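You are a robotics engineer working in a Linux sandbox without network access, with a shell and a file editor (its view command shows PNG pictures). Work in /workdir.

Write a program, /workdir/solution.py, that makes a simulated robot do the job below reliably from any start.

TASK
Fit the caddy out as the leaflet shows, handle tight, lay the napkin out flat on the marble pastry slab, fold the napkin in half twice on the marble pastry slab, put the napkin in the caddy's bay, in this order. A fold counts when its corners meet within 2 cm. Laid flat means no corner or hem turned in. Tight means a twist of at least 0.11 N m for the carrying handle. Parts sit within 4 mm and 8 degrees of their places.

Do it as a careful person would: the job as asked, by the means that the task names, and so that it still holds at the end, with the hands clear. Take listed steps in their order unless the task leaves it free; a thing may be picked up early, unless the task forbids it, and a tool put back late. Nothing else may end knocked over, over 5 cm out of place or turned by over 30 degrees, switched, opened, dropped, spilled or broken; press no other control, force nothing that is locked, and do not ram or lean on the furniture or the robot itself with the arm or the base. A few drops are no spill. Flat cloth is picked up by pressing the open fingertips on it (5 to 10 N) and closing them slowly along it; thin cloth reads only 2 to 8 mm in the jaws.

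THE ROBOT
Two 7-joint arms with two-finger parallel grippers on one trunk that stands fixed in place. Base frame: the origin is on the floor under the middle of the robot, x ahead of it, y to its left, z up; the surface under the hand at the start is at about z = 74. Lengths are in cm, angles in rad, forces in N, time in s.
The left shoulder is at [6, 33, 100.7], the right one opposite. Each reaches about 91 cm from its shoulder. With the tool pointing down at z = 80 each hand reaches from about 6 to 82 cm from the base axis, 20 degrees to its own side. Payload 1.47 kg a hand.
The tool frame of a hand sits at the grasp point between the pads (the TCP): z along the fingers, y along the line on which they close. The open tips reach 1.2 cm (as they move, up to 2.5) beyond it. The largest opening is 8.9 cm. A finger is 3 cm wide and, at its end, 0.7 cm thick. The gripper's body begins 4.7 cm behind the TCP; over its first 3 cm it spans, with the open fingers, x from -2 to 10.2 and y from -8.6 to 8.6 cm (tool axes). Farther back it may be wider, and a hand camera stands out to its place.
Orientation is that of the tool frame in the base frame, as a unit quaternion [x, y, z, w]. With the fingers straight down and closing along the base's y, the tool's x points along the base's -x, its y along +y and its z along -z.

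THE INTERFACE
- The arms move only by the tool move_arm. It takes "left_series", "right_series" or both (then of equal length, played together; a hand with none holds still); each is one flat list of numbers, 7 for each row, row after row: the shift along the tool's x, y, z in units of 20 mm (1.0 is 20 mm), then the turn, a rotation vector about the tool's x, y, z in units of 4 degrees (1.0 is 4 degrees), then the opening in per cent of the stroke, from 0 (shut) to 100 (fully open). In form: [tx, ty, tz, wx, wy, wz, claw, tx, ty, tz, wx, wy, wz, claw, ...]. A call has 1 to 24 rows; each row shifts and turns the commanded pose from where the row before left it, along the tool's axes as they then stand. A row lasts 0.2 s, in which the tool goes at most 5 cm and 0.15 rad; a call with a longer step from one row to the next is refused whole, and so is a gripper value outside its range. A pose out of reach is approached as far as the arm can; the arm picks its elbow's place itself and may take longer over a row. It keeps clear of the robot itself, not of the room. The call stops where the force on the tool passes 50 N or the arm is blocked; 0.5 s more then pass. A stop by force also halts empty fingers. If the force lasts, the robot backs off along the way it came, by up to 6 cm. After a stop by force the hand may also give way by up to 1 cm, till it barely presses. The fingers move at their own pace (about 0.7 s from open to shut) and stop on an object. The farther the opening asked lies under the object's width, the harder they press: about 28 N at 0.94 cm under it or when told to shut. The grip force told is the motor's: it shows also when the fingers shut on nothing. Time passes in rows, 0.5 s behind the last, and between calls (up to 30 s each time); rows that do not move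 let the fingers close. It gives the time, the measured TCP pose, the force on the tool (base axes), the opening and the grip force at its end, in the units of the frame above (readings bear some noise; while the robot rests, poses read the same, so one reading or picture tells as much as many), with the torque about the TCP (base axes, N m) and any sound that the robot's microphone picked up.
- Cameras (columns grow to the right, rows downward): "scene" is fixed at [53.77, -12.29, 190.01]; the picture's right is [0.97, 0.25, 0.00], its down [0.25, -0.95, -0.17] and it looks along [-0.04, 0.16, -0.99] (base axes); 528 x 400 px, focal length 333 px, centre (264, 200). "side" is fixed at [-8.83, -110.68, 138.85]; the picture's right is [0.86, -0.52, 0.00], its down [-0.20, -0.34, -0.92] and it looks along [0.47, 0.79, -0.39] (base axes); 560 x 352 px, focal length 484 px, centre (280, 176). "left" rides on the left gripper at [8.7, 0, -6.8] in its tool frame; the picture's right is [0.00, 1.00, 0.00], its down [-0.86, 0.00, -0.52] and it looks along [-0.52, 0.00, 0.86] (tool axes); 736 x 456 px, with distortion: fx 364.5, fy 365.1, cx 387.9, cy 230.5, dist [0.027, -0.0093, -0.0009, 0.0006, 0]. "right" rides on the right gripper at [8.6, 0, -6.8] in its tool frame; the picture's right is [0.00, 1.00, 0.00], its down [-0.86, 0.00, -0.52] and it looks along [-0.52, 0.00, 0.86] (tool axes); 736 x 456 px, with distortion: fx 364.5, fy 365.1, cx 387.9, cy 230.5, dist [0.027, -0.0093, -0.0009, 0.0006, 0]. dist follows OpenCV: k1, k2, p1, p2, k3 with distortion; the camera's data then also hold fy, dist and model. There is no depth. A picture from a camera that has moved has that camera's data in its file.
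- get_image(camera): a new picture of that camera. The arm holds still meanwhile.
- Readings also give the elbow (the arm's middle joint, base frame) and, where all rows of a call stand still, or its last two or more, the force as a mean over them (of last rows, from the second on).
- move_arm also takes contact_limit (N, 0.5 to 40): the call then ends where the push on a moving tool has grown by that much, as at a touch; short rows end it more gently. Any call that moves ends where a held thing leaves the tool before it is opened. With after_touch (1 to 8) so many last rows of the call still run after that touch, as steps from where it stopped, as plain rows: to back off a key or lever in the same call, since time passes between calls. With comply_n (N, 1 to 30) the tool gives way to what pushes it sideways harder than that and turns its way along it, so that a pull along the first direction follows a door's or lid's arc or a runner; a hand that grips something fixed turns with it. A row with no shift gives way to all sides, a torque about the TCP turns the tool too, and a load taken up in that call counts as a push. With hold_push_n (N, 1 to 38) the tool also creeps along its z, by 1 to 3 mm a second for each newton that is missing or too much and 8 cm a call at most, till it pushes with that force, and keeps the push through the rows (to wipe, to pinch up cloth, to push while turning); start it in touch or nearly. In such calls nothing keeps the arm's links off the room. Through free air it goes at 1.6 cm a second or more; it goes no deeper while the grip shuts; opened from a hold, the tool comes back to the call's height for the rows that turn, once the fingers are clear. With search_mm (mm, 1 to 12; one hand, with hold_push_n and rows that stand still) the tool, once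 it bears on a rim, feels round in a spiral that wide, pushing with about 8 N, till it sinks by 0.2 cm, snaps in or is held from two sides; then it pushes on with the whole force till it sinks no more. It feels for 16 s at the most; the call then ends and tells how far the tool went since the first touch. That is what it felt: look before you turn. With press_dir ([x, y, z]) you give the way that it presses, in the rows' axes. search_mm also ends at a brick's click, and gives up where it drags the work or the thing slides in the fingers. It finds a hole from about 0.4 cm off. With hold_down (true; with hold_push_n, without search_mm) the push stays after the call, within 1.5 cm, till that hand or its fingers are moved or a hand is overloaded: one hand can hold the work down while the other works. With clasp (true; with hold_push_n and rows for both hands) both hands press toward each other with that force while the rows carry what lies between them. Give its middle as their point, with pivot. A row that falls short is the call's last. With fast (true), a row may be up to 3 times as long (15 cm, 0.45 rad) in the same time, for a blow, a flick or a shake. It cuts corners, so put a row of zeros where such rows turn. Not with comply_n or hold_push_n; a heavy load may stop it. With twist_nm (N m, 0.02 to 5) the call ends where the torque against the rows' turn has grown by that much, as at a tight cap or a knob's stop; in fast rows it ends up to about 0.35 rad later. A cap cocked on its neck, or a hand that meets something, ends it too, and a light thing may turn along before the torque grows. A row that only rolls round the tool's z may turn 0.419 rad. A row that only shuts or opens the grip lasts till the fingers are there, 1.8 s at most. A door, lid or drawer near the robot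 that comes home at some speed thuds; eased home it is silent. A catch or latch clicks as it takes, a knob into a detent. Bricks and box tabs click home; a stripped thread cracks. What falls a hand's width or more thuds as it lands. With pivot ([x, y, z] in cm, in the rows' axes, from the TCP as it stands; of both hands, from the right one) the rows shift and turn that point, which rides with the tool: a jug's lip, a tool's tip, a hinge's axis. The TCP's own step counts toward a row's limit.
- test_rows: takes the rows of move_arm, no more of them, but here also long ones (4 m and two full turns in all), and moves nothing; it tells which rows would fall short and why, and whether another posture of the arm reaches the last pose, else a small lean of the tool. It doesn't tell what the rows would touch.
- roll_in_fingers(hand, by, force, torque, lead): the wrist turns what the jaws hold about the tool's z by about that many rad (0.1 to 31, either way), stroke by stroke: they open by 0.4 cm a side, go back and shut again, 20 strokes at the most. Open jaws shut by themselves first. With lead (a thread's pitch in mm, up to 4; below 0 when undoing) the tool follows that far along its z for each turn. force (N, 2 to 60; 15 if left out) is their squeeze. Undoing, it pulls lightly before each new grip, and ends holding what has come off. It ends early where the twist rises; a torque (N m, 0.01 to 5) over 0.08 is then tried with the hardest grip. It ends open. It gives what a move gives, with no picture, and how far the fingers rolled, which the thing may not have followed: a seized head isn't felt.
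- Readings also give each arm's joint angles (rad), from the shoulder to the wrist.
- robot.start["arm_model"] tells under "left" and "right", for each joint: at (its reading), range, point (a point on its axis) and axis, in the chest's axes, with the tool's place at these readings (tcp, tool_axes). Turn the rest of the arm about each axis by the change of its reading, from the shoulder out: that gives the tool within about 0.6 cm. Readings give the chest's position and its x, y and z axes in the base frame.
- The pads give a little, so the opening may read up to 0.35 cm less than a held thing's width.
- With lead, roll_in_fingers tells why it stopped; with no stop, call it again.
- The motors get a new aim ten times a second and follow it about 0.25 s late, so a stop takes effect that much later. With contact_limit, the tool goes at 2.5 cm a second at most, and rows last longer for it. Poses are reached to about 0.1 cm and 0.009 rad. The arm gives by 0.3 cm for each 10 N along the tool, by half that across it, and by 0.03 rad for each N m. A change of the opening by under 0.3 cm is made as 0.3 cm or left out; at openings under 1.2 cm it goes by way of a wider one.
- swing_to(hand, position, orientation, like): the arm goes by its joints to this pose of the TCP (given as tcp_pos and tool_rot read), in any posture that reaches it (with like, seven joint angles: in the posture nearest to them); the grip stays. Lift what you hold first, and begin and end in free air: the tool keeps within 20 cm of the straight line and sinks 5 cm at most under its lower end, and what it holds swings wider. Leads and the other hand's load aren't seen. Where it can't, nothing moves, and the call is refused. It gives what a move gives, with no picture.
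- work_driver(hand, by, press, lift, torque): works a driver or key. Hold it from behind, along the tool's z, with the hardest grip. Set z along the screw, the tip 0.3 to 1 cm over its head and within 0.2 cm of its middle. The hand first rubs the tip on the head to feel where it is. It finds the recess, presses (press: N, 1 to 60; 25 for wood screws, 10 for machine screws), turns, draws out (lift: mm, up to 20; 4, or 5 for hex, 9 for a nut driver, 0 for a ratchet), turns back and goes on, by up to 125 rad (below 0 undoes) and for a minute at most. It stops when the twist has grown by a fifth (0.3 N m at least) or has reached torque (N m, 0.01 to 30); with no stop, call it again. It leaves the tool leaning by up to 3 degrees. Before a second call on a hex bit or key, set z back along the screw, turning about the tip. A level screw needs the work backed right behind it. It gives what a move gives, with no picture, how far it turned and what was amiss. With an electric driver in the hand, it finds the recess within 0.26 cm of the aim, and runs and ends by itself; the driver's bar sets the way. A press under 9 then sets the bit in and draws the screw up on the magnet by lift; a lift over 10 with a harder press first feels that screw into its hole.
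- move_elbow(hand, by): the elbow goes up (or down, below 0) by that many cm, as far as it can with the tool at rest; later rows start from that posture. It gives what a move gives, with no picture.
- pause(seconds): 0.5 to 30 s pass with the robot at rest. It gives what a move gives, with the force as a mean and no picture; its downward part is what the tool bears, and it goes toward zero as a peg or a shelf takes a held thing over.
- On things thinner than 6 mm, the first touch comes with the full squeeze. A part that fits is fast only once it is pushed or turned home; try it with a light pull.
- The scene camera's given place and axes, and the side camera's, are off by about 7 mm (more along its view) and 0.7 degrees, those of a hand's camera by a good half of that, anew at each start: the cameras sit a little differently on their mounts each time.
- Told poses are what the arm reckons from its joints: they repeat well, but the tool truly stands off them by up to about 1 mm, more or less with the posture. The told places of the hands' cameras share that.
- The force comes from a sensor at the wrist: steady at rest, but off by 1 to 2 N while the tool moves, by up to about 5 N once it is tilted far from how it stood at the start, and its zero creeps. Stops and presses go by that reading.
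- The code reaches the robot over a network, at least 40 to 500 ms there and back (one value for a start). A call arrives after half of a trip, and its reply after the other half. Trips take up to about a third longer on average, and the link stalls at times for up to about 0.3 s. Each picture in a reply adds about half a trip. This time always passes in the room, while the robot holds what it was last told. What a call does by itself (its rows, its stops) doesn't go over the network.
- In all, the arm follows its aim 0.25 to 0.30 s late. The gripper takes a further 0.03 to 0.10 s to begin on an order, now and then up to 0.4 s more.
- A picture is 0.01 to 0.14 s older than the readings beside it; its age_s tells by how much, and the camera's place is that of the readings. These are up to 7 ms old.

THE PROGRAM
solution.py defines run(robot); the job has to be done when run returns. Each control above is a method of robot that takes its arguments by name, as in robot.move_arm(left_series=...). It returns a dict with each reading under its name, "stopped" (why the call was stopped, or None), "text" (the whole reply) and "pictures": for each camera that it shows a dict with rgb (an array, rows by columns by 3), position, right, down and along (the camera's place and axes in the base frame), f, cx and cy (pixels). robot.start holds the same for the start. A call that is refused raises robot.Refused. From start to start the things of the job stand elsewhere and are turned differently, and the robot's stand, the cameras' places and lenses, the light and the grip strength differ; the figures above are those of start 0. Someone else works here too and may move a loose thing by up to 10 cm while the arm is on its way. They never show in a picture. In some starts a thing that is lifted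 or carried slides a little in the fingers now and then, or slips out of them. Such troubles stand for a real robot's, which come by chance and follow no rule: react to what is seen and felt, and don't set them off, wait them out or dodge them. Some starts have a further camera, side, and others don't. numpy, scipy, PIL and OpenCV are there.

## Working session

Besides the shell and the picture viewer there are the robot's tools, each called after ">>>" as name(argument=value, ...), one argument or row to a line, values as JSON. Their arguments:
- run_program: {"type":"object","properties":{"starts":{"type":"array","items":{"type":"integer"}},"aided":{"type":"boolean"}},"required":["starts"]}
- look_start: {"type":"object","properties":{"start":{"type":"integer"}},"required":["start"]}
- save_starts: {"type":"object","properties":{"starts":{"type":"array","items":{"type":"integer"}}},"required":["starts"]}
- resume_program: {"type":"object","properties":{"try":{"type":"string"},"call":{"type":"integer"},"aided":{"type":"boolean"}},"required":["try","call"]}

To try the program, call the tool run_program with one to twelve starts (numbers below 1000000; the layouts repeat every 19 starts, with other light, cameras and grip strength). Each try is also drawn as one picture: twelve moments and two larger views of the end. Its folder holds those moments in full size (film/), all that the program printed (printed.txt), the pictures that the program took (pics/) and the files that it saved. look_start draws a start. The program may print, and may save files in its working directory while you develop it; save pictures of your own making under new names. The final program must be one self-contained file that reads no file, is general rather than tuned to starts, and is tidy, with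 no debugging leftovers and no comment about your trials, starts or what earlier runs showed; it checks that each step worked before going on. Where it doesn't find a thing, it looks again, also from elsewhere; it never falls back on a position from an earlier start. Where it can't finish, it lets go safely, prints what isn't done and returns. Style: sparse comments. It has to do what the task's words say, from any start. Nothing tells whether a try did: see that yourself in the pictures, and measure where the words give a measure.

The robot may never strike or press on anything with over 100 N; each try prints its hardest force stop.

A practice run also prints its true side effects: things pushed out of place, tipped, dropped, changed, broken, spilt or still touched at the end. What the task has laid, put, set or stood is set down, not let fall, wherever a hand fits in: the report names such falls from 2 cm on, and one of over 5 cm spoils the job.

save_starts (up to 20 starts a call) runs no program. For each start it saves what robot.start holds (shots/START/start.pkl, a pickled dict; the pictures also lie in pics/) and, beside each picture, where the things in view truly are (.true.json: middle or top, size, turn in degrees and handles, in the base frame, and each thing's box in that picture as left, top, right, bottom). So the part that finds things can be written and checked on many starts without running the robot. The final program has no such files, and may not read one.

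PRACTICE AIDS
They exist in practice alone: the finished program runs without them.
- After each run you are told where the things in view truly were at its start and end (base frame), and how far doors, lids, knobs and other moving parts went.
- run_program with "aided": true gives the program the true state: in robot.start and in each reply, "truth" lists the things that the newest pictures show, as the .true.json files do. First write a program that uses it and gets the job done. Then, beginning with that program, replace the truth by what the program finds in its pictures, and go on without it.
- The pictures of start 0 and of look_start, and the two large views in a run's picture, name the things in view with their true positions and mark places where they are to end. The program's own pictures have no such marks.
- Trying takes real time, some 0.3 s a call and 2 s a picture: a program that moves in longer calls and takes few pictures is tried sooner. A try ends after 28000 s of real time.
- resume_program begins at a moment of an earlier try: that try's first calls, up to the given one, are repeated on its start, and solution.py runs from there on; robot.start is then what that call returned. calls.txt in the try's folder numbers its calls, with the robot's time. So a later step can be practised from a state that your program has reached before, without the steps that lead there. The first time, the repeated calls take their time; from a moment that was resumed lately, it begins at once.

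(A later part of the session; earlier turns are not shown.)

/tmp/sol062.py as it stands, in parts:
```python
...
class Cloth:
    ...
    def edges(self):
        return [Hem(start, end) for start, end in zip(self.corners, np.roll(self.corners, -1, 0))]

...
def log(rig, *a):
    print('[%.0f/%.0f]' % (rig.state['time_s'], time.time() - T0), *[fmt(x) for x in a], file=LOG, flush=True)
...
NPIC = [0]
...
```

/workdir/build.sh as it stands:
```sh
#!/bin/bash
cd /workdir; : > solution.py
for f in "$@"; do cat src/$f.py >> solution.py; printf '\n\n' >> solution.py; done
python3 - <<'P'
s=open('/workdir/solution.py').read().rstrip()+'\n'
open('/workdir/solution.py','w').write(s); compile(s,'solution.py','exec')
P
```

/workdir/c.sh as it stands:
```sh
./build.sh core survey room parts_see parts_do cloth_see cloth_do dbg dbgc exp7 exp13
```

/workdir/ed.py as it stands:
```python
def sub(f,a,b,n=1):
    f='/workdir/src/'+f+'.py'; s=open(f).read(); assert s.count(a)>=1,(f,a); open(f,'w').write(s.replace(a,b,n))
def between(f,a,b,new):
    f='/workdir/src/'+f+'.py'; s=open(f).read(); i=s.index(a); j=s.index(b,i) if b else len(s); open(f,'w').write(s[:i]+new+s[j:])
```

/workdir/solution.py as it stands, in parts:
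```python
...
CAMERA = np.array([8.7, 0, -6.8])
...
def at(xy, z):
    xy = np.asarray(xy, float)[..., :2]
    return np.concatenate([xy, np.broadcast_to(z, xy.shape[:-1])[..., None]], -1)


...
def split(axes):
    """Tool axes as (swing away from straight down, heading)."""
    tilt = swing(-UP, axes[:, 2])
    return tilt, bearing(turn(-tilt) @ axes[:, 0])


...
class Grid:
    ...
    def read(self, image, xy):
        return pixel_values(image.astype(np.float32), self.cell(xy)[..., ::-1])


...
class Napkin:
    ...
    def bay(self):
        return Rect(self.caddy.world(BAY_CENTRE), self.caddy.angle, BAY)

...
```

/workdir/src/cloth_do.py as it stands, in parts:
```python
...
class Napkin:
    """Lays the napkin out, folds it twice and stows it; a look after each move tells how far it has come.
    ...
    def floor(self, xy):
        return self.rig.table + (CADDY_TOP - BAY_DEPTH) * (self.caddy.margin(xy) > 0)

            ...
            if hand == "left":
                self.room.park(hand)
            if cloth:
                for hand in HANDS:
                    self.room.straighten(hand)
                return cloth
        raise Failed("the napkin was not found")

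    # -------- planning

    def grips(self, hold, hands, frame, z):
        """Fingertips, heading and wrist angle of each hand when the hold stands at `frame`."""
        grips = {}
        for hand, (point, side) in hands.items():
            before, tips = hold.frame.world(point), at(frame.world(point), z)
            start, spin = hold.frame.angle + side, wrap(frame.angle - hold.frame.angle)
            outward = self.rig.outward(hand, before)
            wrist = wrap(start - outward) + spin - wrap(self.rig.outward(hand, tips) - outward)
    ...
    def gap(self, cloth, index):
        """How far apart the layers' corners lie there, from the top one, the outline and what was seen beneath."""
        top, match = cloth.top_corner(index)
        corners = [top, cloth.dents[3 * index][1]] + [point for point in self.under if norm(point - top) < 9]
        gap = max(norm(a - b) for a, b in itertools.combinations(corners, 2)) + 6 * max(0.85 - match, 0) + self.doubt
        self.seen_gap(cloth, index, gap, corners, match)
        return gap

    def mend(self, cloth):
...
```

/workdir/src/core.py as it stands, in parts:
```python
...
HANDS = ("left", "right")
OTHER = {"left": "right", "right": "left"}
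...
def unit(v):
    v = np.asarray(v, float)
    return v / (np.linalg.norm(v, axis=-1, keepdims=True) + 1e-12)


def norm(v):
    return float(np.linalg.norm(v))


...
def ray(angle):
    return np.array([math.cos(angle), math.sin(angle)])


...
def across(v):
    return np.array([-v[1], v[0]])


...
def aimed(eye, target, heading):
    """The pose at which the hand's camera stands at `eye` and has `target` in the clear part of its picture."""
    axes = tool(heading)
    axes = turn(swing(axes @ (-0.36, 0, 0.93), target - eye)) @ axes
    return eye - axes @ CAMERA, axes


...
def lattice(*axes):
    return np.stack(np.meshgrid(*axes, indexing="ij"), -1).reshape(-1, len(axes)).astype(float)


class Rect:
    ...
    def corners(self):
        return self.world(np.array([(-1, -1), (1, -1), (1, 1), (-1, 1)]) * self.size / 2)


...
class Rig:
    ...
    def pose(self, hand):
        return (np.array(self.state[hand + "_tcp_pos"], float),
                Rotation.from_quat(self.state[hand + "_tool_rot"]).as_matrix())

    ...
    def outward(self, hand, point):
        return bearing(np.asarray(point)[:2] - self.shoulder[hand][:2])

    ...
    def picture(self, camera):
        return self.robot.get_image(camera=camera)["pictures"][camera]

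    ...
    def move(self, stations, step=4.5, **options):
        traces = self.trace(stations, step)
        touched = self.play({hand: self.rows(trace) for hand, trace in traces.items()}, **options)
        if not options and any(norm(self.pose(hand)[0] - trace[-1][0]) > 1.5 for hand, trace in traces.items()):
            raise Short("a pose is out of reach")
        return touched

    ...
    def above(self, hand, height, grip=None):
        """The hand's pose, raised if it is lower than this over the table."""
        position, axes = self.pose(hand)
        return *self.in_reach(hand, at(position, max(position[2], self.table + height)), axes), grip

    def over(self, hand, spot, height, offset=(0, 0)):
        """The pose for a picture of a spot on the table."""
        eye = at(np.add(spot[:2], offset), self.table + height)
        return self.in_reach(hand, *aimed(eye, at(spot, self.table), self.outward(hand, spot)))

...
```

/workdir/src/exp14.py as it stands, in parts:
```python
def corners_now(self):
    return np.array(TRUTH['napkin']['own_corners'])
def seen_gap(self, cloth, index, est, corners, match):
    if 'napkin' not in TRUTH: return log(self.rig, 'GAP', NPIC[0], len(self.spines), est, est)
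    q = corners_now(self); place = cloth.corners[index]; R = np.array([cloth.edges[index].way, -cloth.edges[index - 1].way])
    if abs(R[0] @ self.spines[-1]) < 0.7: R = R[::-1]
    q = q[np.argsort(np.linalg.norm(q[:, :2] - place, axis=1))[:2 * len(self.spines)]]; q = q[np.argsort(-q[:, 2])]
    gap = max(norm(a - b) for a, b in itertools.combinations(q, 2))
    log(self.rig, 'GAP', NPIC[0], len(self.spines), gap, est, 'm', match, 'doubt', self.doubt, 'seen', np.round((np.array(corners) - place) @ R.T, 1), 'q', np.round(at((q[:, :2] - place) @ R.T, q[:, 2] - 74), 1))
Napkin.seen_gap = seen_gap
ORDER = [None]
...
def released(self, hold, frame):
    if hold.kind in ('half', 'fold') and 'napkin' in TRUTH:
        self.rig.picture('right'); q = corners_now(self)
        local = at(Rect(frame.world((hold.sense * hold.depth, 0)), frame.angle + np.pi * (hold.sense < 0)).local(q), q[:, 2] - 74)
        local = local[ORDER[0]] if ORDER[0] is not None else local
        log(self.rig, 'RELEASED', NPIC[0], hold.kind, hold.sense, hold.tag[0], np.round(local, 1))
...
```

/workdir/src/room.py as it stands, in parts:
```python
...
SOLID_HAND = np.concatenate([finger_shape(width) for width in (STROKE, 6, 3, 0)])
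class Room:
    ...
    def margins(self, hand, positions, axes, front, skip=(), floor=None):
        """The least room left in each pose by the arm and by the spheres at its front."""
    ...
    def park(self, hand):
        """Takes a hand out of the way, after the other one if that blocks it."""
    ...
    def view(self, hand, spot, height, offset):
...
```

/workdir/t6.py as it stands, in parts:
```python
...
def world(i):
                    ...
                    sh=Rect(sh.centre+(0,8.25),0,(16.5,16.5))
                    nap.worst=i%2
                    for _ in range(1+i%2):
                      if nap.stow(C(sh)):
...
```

```bash
cd /workdir; cat > e65.py <<'EOF'
from ed import *
sub('cloth_do','''    # -------- planning
''','''    def close_view(self, hand, spot, slant):
        """A slanting picture of a spot from as low as there is room for the hand."""
        for height in (20, 24, 29, 36):
            position, axes = self.rig.over(hand, spot, height, height * slant)
            if self.room.margins(hand, position[None], axes[None], SOLID_HAND)[0] > 2:
                break
        return self.room.view(hand, spot, height, height * slant)

    # -------- planning
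''')
sub('cloth_do','''        self.seen_gap(cloth, index, gap, corners, match)
        return gap''','''        return self.seen_gap(cloth, index, gap, corners, match) or gap''')
sub('dbgc','''    q = corners_now(self); place = cloth.corners[index];''','''    n0 = NPIC[0]; out = -unit(cloth.edges[index].inward + cloth.edges[index - 1].inward); hand = HANDS[int(cloth.centre[1] <= 8)]
    try:
        self.room.park(OTHER[hand])
        for s in (0.65, -0.55): self.close_view(hand, cloth.corners[index] - 1.5 * out, s * out)
    except Halted as h: log(self.rig, 'CLOSE HALT', h)
    pickle.dump(dict(n0=n0, n1=NPIC[0], index=index, corners=cloth.corners, spines=self.spines, under=self.under, doubt=self.doubt, est=est, seen=corners, match=match, slab=(self.slab.centre, self.slab.angle), floor=self.floor(cloth.centre), q=corners_now(self)), open('gap_%03d.pkl' % NPIC[0], 'wb'))
    q = corners_now(self); place = cloth.corners[index];''')
sub('dbgc','''Napkin.seen_gap = seen_gap''','''    return gap
Napkin.seen_gap = seen_gap''')
sub('dbgc','''        self.rig.picture('right'); q = corners_now(self)
''','''        if hold.kind == 'half':
            try:
                way = ray(frame.angle); side = across(way) * np.sign(across(way)[1]); spots = {h: frame.centre + hold.depth * way + s * 15.5 * side for h, s in zip(HANDS, (1, -1))}
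                if norm(self.rig.pose('left')[0][:2] - spots['left']) > norm(self.rig.pose('left')[0][:2] - spots['right']): spots = dict(left=spots['right'], right=spots['left'])
                self.rig.move([{h: self.rig.above(h, 14) for h in HANDS}])
                for h in HANDS: self.close_view(h, spots[h], 0.55 * way + 0.2 * unit(spots[h] - frame.centre))
            except Halted as h: log(self.rig, 'CLOSE HALT', h)
            pickle.dump(dict(n1=NPIC[0], spots=spots, way=way, slab=(self.slab.centre, self.slab.angle), q=corners_now(self), order=ORDER[0], under=self.under), open('rel_%03d.pkl' % NPIC[0], 'wb'))
        else: self.rig.picture('right')
        q = corners_now(self)
''')
EOF
python e65.py; sed -i 's/^                    nap.worst=i%2//; s/for _ in range(1+i%2):/for _ in range(1):/' t6.py; ./c.sh; (timeout 280 python t6.py 0 1 4 5 6 8 9 > /tmp/a.txt 2>&1 &  timeout 280 python t6.py 10 11 12 14 15 16 3 > /tmp/b.txt 2>&1; wait); cat /tmp/a.txt /tmp/b.txt | cut -c1-420
```

```text
0 caddy -173 chord rl -139>-180 m6.0 l0.12/0.22/0.12 2s | hem lr 5>-180 m3.5 l0.03/0.22/0.00 2s | srl | [-1.5  0.5] | half lr 0>0 m2.9 l0.03/0.00/0.00 0s | slr | [-2. -2.] | slide r 0>0 m7.0 l0.01/0.01/0.01 0s | fold r -90>90 m3.6 l1.20/0.08/0.60 0s | slide r 0>0 m7.0 l0.01/0.01/0.01 0s | stow r -90>-173 m3.5 l1.20/0.56/0.50 0s | [-6.4 45.5]
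1 caddy 100 chord rl -139>-165 m6.0 l0.12/0.27/0.10 2s | hem lr 5>-180 m3.0 l0.03/0.22/0.00 2s | srl | [-2.5 -1.5] | half lr 0>0 m3.4 l0.12/0.00/0.00 0s | slr | [ 2. -2.] | hem lr 0>0 m6.9 l0.01/0.10/0.16 0s | slr | slide r 0>0 m7.0 l0.01/0.01/0.01 0s | fold r -90>90 m3.6 l1.20/0.08/0.60 0s | slide r 0>0 m7.0 l0.01/0.01/0.01 0s | stow r -90>99 m4.5 l1.20/0.00/0.38 0s | [-2.5 47.3]
4 caddy 1 chord rl -139>-180 m6.0 l0.12/0.30/0.12 2s | hem rl -174>-180 m3.4 l0.02/0.30/0.00 2s | srl | [-3.5  2.5] | half rl -180>-180 m3.2 l0.02/0.12/0.00 0s | srl | [-6. -2.] | slide r 0>0 m7.0 l0.01/0.01/0.01 0s | fold r -90>90 m3.6 l1.20/0.08/0.60 0s | slide r 0>0 m7.0 l0.01/0.01/0.01 0s | stow r -90>0 m4.9 l1.20/0.00/0.29 0s | [ 3.1 39.8]
5 caddy -91 chord rl -139>-180 m6.0 l0.12/0.30/0.12 3s | hem lr 5>-180 m4.2 l0.12/0.30/0.00 2s | srl | [-3.5  2.5] | half lr 0>0 m2.0 l0.36/0.00/0.00 0s | slr | [-10.   0.] | hem lr 0>90 m5.1 l0.01/0.49/0.16 0s | slr | slide r 0>0 m7.0 l0.01/0.01/0.01 0s | fold r -90>90 m3.6 l1.20/0.08/0.60 0s | slide r 0>0 m7.0 l0.01/0.01/0.01 0s | stow r -90>-91 m2.6 l1.20/0.56/0.50 0s | [-6.9 39.7]
6 caddy -86 chord rl -139>-180 m6.0 l0.12/0.27/0.10 2s | hem rl -84>-90 m6.8 l0.12/0.07/0.12 2s | srl | [-3.5  2.5] | half rl -90>-180 m3.0 l0.12/0.00/0.00 0s | srl | [ 2. -2.] | slide r 0>0 m7.0 l0.01/0.01/0.01 0s | fold r -90>90 m3.6 l1.20/0.08/0.60 0s | slide r 0>0 m7.0 l0.01/0.01/0.01 0s | stow r -90>94 m5.0 l1.20/0.00/0.26 0s | [-8.3 52.5]
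8 caddy -90 chord rl -139>-180 m6.0 l0.12/0.30/0.12 3s | hem rl -174>-180 m3.9 l0.02/0.22/0.00 2s | srl | [-3.5  2.5] | half rl -180>-180 m6.9 l0.02/0.04/0.00 0s | srl | [-6.  0.] | slide r 0>0 m7.0 l0.01/0.01/0.01 0s | fold r -90>90 m3.6 l1.20/0.08/0.60 0s | slide r 0>0 m7.0 l0.01/0.01/0.01 0s | stow r -90>90 m4.9 l1.20/0.00/0.30 0s | [-9.  51.8]
9 caddy 0 chord rl -139>-165 m6.0 l0.12/0.18/0.10 1s | hem rl -174>-90 m2.0 l0.02/0.18/0.23 0s | NONE | sr | sr | [-3.5 -2.5] | half rl -180>-180 m2.7 l0.02/0.12/0.00 0s | srl | [-2. -2.] | hem rl -180>-90 m6.3 l0.01/0.22/0.29 0s | NONE | sr | sr | slide r 0>0 m7.0 l0.01/0.01/0.01 0s | fold r -90>90 m3.6 l1.20/0.08/0.60 0s | slide r 0>0 m7.0 l0.01/0.01/0.01 0s | stow r -90>-180 m3.5 l1.20/0.00/0.50 0s | [-15.7  37.4]
10 caddy 20 chord rl -139>-165 m2.4 l0.12/0.27/0.10 2s | hem rl -174>-180 m2.8 l0.02/0.30/0.00 1s | srl | [-3.5 -2.5] | half rl -180>-180 m3.4 l0.02/0.18/0.00 0s | srl | [ 2. -2.] | slide r 0>0 m7.0 l0.01/0.01/0.01 0s | fold r -90>90 m3.6 l1.20/0.08/0.60 0s | slide r 0>0 m7.0 l0.01/0.01/0.01 0s | stow r -90>19 m5.1 l1.20/0.00/0.19 0s | [ 2.2 40.6]
11 caddy -94 chord rl -139>-180 m4.5 l0.12/0.30/0.12 3s | hem rl -174>-180 m6.9 l0.02/0.30/0.00 2s | srl | [-3.5  2.5] | half rl -180>-180 m6.9 l0.02/0.12/0.00 0s | srl | [-6.  0.] | hem rl -180>-180 m7.0 l0.01/0.30/0.00 0s | srl | slide r 0>0 m7.0 l0.01/0.01/0.01 0s | fold r -90>90 m3.6 l1.20/0.08/0.60 0s | slide r 0>0 m7.0 l0.01/0.01/0.01 0s | stow r -90>85 m4.9 l1.20/0.00/0.29 0s | [-8.6 52.5]
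12 caddy -80 chord rl -139>-180 m3.5 l0.12/0.13/0.12 3s | hem lr 5>-180 m6.1 l0.03/0.13/0.00 2s | srl | [0.5 0.5] | half lr 0>0 m3.7 l0.03/0.00/0.00 0s | slr | [2. 0.] | slide r 0>0 m7.0 l0.01/0.01/0.01 0s | fold r -90>90 m3.6 l1.20/0.08/0.60 0s | slide r 0>0 m7.0 l0.01/0.01/0.01 0s | stow r -90>99 m4.9 l1.20/0.00/0.30 0s | [-7.8 49.6]
14 caddy 13 chord rl -139>-180 m6.0 l0.12/0.22/0.12 1s | hem rl -84>-90 m6.6 l0.12/0.07/0.12 1s | srl | [-1.5 -2.5] | half rl -90>-180 m4.2 l0.12/0.05/0.00 0s | srl | [ 2. -2.] | slide r 0>0 m7.0 l0.01/0.01/0.01 0s | fold r -90>90 m3.6 l1.20/0.08/0.60 0s | slide r 0>0 m7.0 l0.01/0.01/0.01 0s | stow r -90>13 m3.3 l1.20/0.00/0.32 0s | [ 0.8 38.8]
15 caddy 94 chord rl -139>-180 m4.8 l0.12/0.30/0.12 2s | hem rl -174>-180 m2.6 l0.02/0.30/0.00 1s | srl | [-3.5  0.5] | half rl -180>-180 m3.8 l0.02/0.10/0.00 0s | srl | [-10.  -2.] | hem rl -180>-180 m1.4 l0.01/0.30/0.00 0s | srl | slide r 0>0 m7.0 l0.01/0.01/0.01 0s | fold r -90>90 m3.6 l1.20/0.08/0.60 0s | slide r 0>0 m7.0 l0.01/0.01/0.01 0s | stow r -90>94 m4.5 l1.20/0.00/0.38 0s | [-3.5 46.9]
16 caddy -81 chord rl -139>-165 m4.4 l0.12/0.18/0.10 3s | hem rl -174>-180 m5.9 l0.02/0.22/0.00 2s | srl | [-3.5 -1.5] | half rl -180>-180 m3.5 l0.02/0.12/0.00 0s | srl | [-2.  0.] | slide r 0>0 m7.0 l0.01/0.01/0.01 0s | fold r -90>90 m3.6 l1.20/0.08/0.60 0s | slide r 0>0 m7.0 l0.01/0.01/0.01 0s | stow r -90>-81 m3.5 l1.20/0.00/0.50 0s | [-5.9 38.8]
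3 caddy -173 chord rl -139>-180 m6.0 l0.12/0.39/0.12 2s | hem rl -174>-180 m3.5 l0.02/0.30/0.00 2s | srl | [-3.5  2.5] | half rl -180>-180 m3.3 l0.02/0.12/0.00 0s | srl | [-6.  0.] | hem rl -180>-180 m5.9 l0.01/0.30/0.00 0s | srl | slide r 0>0 m7.0 l0.01/0.01/0.01 0s | fold r -90>90 m3.6 l1.20/0.08/0.60 0s | slide r 0>0 m7.0 l0.01/0.01/0.01 0s | stow r -90>6 m4.8 l1.20/0.00/0.31 0s | [-4.  47.1]
Traceback (most recent call last):
  File "/workdir/e65.py", line 15, in <module>
    sub('dbgc','''    q = corners_now(self); place = cloth.corners[index];''','''    n0 = NPIC[0]; out = -unit(cloth.edges[index].inward + cloth.edges[index - 1].inward); hand = HANDS[int(cloth.centre[1] <= 8)]
    ~~~^^^^^^^^^^^^^^^^^^^^^^^^^^^^^^^^^^^^^^^^^^^^^^^^^^^^^^^^^^^^^^^^^^^^^^^^^^^^^^^^^^^^^^^^^^^^^^^^^^^^^^^^^^^^^^^^^^^^^^^^^^^^^^^^^^^^^^^^^^^^^^^^^^^^^^^^^^^^^^^^^^^^^^^^^^^^^^^^^^^^^^^^^^^^^^^^^^^^^^^^^^^
        try:
        ^^^^
    ...<3 lines>...
        pickle.dump(dict(n0=n0, n1=NPIC[0], index=index, corners=cloth.corners, spines=self.spines, under=self.under, doubt=self.doubt, est=est, seen=corners, match=match, slab=(self.slab.centre, self.slab.angle), floor=self.floor(cloth.centre), q=corners_now(self)), open('gap_%03d.pkl' % NPIC[0], 'wb'))
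        ^^^^^^^^^^^^^^^^^^^^^^^^^^^^^^^^^^^^^^^^^^^^^^^^^^^^^^^^^^^^^^^^^^^^^^^^^^^^^^^^^^^^^^^^^^^^^^^^^^^^^^^^^^^^^^^^^^^^^^^^^^^^^^^^^^^^^^^^^^^^^^^^^^^^^^^^^^^^^^^^^^^^^^^^^^^^^^^^^^^^^^^^^^^^^^^^^^^^^^^^^^^^^^^^^^^^^^^^^^^^^^^^^^^^^^^^^^^^^^^^^^^^^^^^^^^^^^^^^^^^^^^^^^^^^^^^^^^^^^^^^^^^^^^^^^^^^^^^^
        q = corners_now(self); place = cloth.corners[index];''')
        ^^^^^^^^^^^^^^^^^^^^^^^^^^^^^^^^^^^^^^^^^^^^^^^^^^^^^^^^
  File "/workdir/ed.py", line 2, in sub
    f='/workdir/src/'+f+'.py'; s=open(f).read(); assert s.count(a)>=1,(f,a); open(f,'w').write(s.replace(a,b,n))
                                                        ^^^^^^^^^^^^^
AssertionError: ('/workdir/src/dbgc.py', '    q = corners_now(self); place = cloth.corners[index];')
```

```bash
cd /workdir; python - <<'EOF'
s=open('e65.py').read()
s='from ed import *\n'+s[s.index("sub('dbgc'"):].replace("'dbgc'","'exp13'")
exec(s)
EOF
./c.sh; python - <<'EOF'
import os,sys
sys.argv=['x']
exec(open('/workdir/t6.py').read().split("if __name__")[0])
nap=world(4)
import numpy as np
for spot in ([40,-20],[60,-40],[30,-5],[62,-8],[30,-40],nap.bay.centre+(8,-8)):
  for a in np.arange(0.78,6.3,1.57):
    out=[]
    for s in (0.65,-0.55):
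        h='right' if spot[1]<=8 else 'left'
        try:
            nap.close_view(h,np.array(spot,float),s*ray(a)); p,ax=nap.rig.pose(h); eye=p+ax@CAMERA
            out.append((np.round(eye-at(spot,74),1).tolist(), round(norm(split(ax)[0]),2)))
        except Halted as e: out.append(str(e))
    print(np.round(spot),round(np.degrees(a)),out)
EOF
grep -n "def seen_gap" -A14 solution.py | cut -c1-150
```

```text
[ 40 -20] 45 [([9.2, 9.1, 20.0], 0.26), ([4.2, -4.3, 20.0], 0.85)]
[ 40 -20] 135 [([-9.1, 9.2, 20.0], 0.76), ([7.7, -7.8, 20.0], 0.45)]
[ 40 -20] 225 [([4.3, -5.5, 20.0], 0.92), ([7.8, 7.7, 20.0], 0.21)]
[ 40 -20] 315 [([9.1, -9.3, 20.0], 0.5), ([-7.7, 7.8, 20.0], 0.7)]
[ 60 -40] 45 [([9.2, 9.1, 20.0], 0.41), ([-7.8, -7.7, 20.0], 0.77)]
[ 60 -40] 135 [([-9.1, 9.2, 20.0], 0.88), ([7.7, -7.8, 20.0], 0.28)]
[ 60 -40] 225 [([-9.3, -9.1, 20.0], 0.83), ([7.8, 7.7, 20.0], 0.37)]
[ 60 -40] 315 [([9.1, -9.3, 20.0], 0.34), ([-7.7, 7.8, 20.0], 0.81)]
[30 -5] 45 [([9.2, 9.1, 20.0], 0.21), ([1.1, 3.0, 20.0], 0.87)]
[30 -5] 135 [([-8.7, 10.1, 20.0], 0.61), ([7.7, -7.8, 20.0], 0.61)]
[30 -5] 225 [([1.2, 3.6, 20.0], 0.94), ([7.8, 7.7, 20.0], 0.14)]
[30 -5] 315 [([9.1, -9.3, 20.0], 0.66), ([-7.7, 7.8, 20.0], 0.56)]
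[62 -8] 45 [([9.2, 9.1, 20.0], 0.25), ([-7.8, -7.7, 20.0], 0.85)]
[62 -8] 135 [([-9.1, 9.2, 20.0], 0.75), ([7.7, -7.8, 20.0], 0.47)]
[62 -8] 225 [([-9.3, -9.1, 20.0], 0.93), ([7.8, 7.7, 20.0], 0.19)]
[62 -8] 315 [([9.1, -9.3, 20.0], 0.52), ([-7.7, 7.8, 20.0], 0.69)]
[ 30 -40] 45 [([9.2, 9.1, 20.0], 0.47), ([1.4, -13.7, 20.0], 0.73)]
[ 30 -40] 135 [([13.3, 8.1, 20.0], 0.91), ([7.7, -7.8, 20.0], 0.23)]
[ 30 -40] 225 [([-2.5, -14.2, 20.0], 0.79), ([7.8, 7.7, 20.0], 0.42)]
[ 30 -40] 315 [([9.1, -9.3, 20.0], 0.29), ([13.7, 5.6, 20.0], 0.84)]
[59. -4.] 45 [([9.2, 9.1, 20.0], 0.24), ([-7.8, -7.7, 20.0], 0.86)]
[59. -4.] 135 [([-9.1, 9.2, 20.0], 0.73), ([7.7, -7.8, 20.0], 0.49)]
[59. -4.] 225 [([-9.3, -9.1, 20.0], 0.93), ([7.8, 7.7, 20.0], 0.17)]
[59. -4.] 315 [([9.1, -9.3, 20.0], 0.54), ([-7.7, 7.8, 20.0], 0.67)]
2656:def seen_gap(self, cloth, index, est, corners, match):
2657-    if 'napkin' not in TRUTH: return log(self.rig, 'GAP', NPIC[0], len(self.spines), est, est)
2658-    n0 = NPIC[0]; out = -unit(cloth.edges[index].inward + cloth.edges[index - 1].inward); hand = HANDS[int(cloth.centre[1] <= 8)]
2659-    try:
2660-        self.room.park(OTHER[hand])
2661-        for s in (0.65, -0.55): self.close_view(hand, cloth.corners[index] - 1.5 * out, s * out)
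2662-    except Halted as h: log(self.rig, 'CLOSE HALT', h)
2663-    pickle.dump(dict(n0=n0, n1=NPIC[0], index=index, corners=cloth.corners, spines=self.spines, under=self.under, doubt=self.doubt, est=est, seen
2664-    q = corners_now(self); place = cloth.corners[index]; R = np.array([cloth.edges[index].way, -cloth.edges[index - 1].way])
2665-    if abs(R[0] @ self.spines[-1]) < 0.7: R = R[::-1]
2666-    q = q[np.argsort(np.linalg.norm(q[:, :2] - place, axis=1))[:2 * len(self.spines)]]; q = q[np.argsort(-q[:, 2])]
2667-    gap = max(norm(a - b) for a, b in itertools.combinations(q, 2))
2668-    log(self.rig, 'GAP', NPIC[0], len(self.spines), gap, est, 'm', match, 'doubt', self.doubt, 'seen', np.round((np.array(corners) - place) @ R.T
2669-    return gap
2670-Napkin.seen_gap = seen_gap
```

```bash
cd /workdir; python - <<'EOF'
from ed import *
between('cloth_do','    def close_view(','    # -------- planning','''    def close_view(self, hand, spot, slant):
        """A slanting picture of a spot, from as low and as near to that side as there is room for the hand."""
        rig = self.rig
        for height, spin in sorted(lattice((20, 24, 29, 36), np.linspace(-1.6, 1.6, 9)), key=lambda way: abs(way) @ (1, 9)):
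            offset = height * Rect((0, 0), spin).world(slant)
            position, axes = aimed(at(spot + offset, rig.table + height), at(spot, rig.table), rig.outward(hand, spot))
            if self.room.margins(hand, position[None], axes[None], SOLID_HAND)[0] > 2:
                break
        return self.room.view(hand, spot, height, offset)

''')
EOF
./c.sh; python - <<'EOF'
import os,sys
sys.argv=['x']
exec(open('/workdir/t6.py').read().split("if __name__")[0])
nap=world(4)
import numpy as np
print(nap.slab.centre)
for spot in ([40,-20],[30,-5],[30,-40],[66,-5],nap.bay.centre+(8,-8),nap.bay.centre+(-8,8)):
  for a in np.arange(0.78,6.3,1.57):
    out=[]
    for s in (0.65,-0.55):
        h='right' if spot[1]<=8 else 'left'
        try:
            nap.close_view(h,np.array(spot,float),s*ray(a)); p,ax=nap.rig.pose(h); eye=p+ax@CAMERA
            out.append((np.round(eye-at(spot,74),1).tolist(), round(norm(split(ax)[0]),2)))
        except Halted as e: out.append(str(e))
    print(np.round(spot),round(np.degrees(a)),out)
EOF
```

```text
[ 54.5 -29.5]
[ 40 -20] 45 [([9.2, 9.1, 20.0], 0.26), ([0.1, -11.0, 20.0], 0.69)]
[ 40 -20] 135 [([-9.1, 9.2, 20.0], 0.76), ([7.7, -7.8, 20.0], 0.45)]
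[ 40 -20] 225 [([0.1, -13.0, 20.0], 0.75), ([7.8, 7.7, 20.0], 0.21)]
[ 40 -20] 315 [([9.1, -9.3, 20.0], 0.5), ([-7.7, 7.8, 20.0], 0.7)]
[30 -5] 45 [([9.2, 9.1, 20.0], 0.21), ([-7.5, 8.0, 20.0], 0.55)]
[30 -5] 135 [([-4.8, 12.1, 20.0], 0.47), ([7.7, -7.8, 20.0], 0.61)]
[30 -5] 225 [([5.2, -11.9, 20.0], 0.78), ([7.8, 7.7, 20.0], 0.14)]
[30 -5] 315 [([9.1, -9.3, 20.0], 0.66), ([-7.7, 7.8, 20.0], 0.56)]
[ 30 -40] 45 [([9.2, 9.1, 20.0], 0.47), ([0.1, -11.0, 20.0], 0.49)]
[ 30 -40] 135 [([5.3, 11.9, 20.0], 0.59), ([7.7, -7.8, 20.0], 0.23)]
[ 30 -40] 225 [([0.1, -13.0, 20.0], 0.54), ([7.8, 7.7, 20.0], 0.42)]
[ 30 -40] 315 [([9.1, -9.3, 20.0], 0.29), ([4.5, 10.0, 20.0], 0.54)]
[66 -5] 45 [([5.0, 12.0, 20.0], 0.36), ([-7.8, -7.7, 20.0], 0.86)]
[66 -5] 135 [([-9.1, 9.2, 20.0], 0.74), ([7.7, -7.8, 20.0], 0.47)]
[66 -5] 225 [([-9.3, -9.1, 20.0], 0.93), ([4.2, 10.2, 20.0], 0.31)]
[66 -5] 315 [([9.1, -9.3, 20.0], 0.52), ([-7.7, 7.8, 20.0], 0.69)]
[59. -4.] 45 [([9.2, 9.1, 20.0], 0.24), ([-7.8, -7.7, 20.0], 0.86)]
[59. -4.] 135 [([-9.1, 9.2, 20.0], 0.73), ([7.7, -7.8, 20.0], 0.49)]
[59. -4.] 225 [([-9.3, -9.1, 20.0], 0.93), ([7.8, 7.7, 20.0], 0.17)]
[59. -4.] 315 [([9.1, -9.3, 20.0], 0.54), ([-7.7, 7.8, 20.0], 0.67)]
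[43. 12.] 45 [([9.2, 9.1, 20.0], 0.55), ([-7.8, -7.7, 20.0], 0.67)]
[43. 12.] 135 [([-11.9, -5.2, 20.0], 0.82), ([7.7, -7.8, 20.0], 0.17)]
[43. 12.] 225 [([-9.3, -9.1, 20.0], 0.72), ([10.2, 4.1, 20.0], 0.36)]
[43. 12.] 315 [([9.1, -9.3, 20.0], 0.23), ([-10.1, -4.4, 20.0], 0.76)]
```

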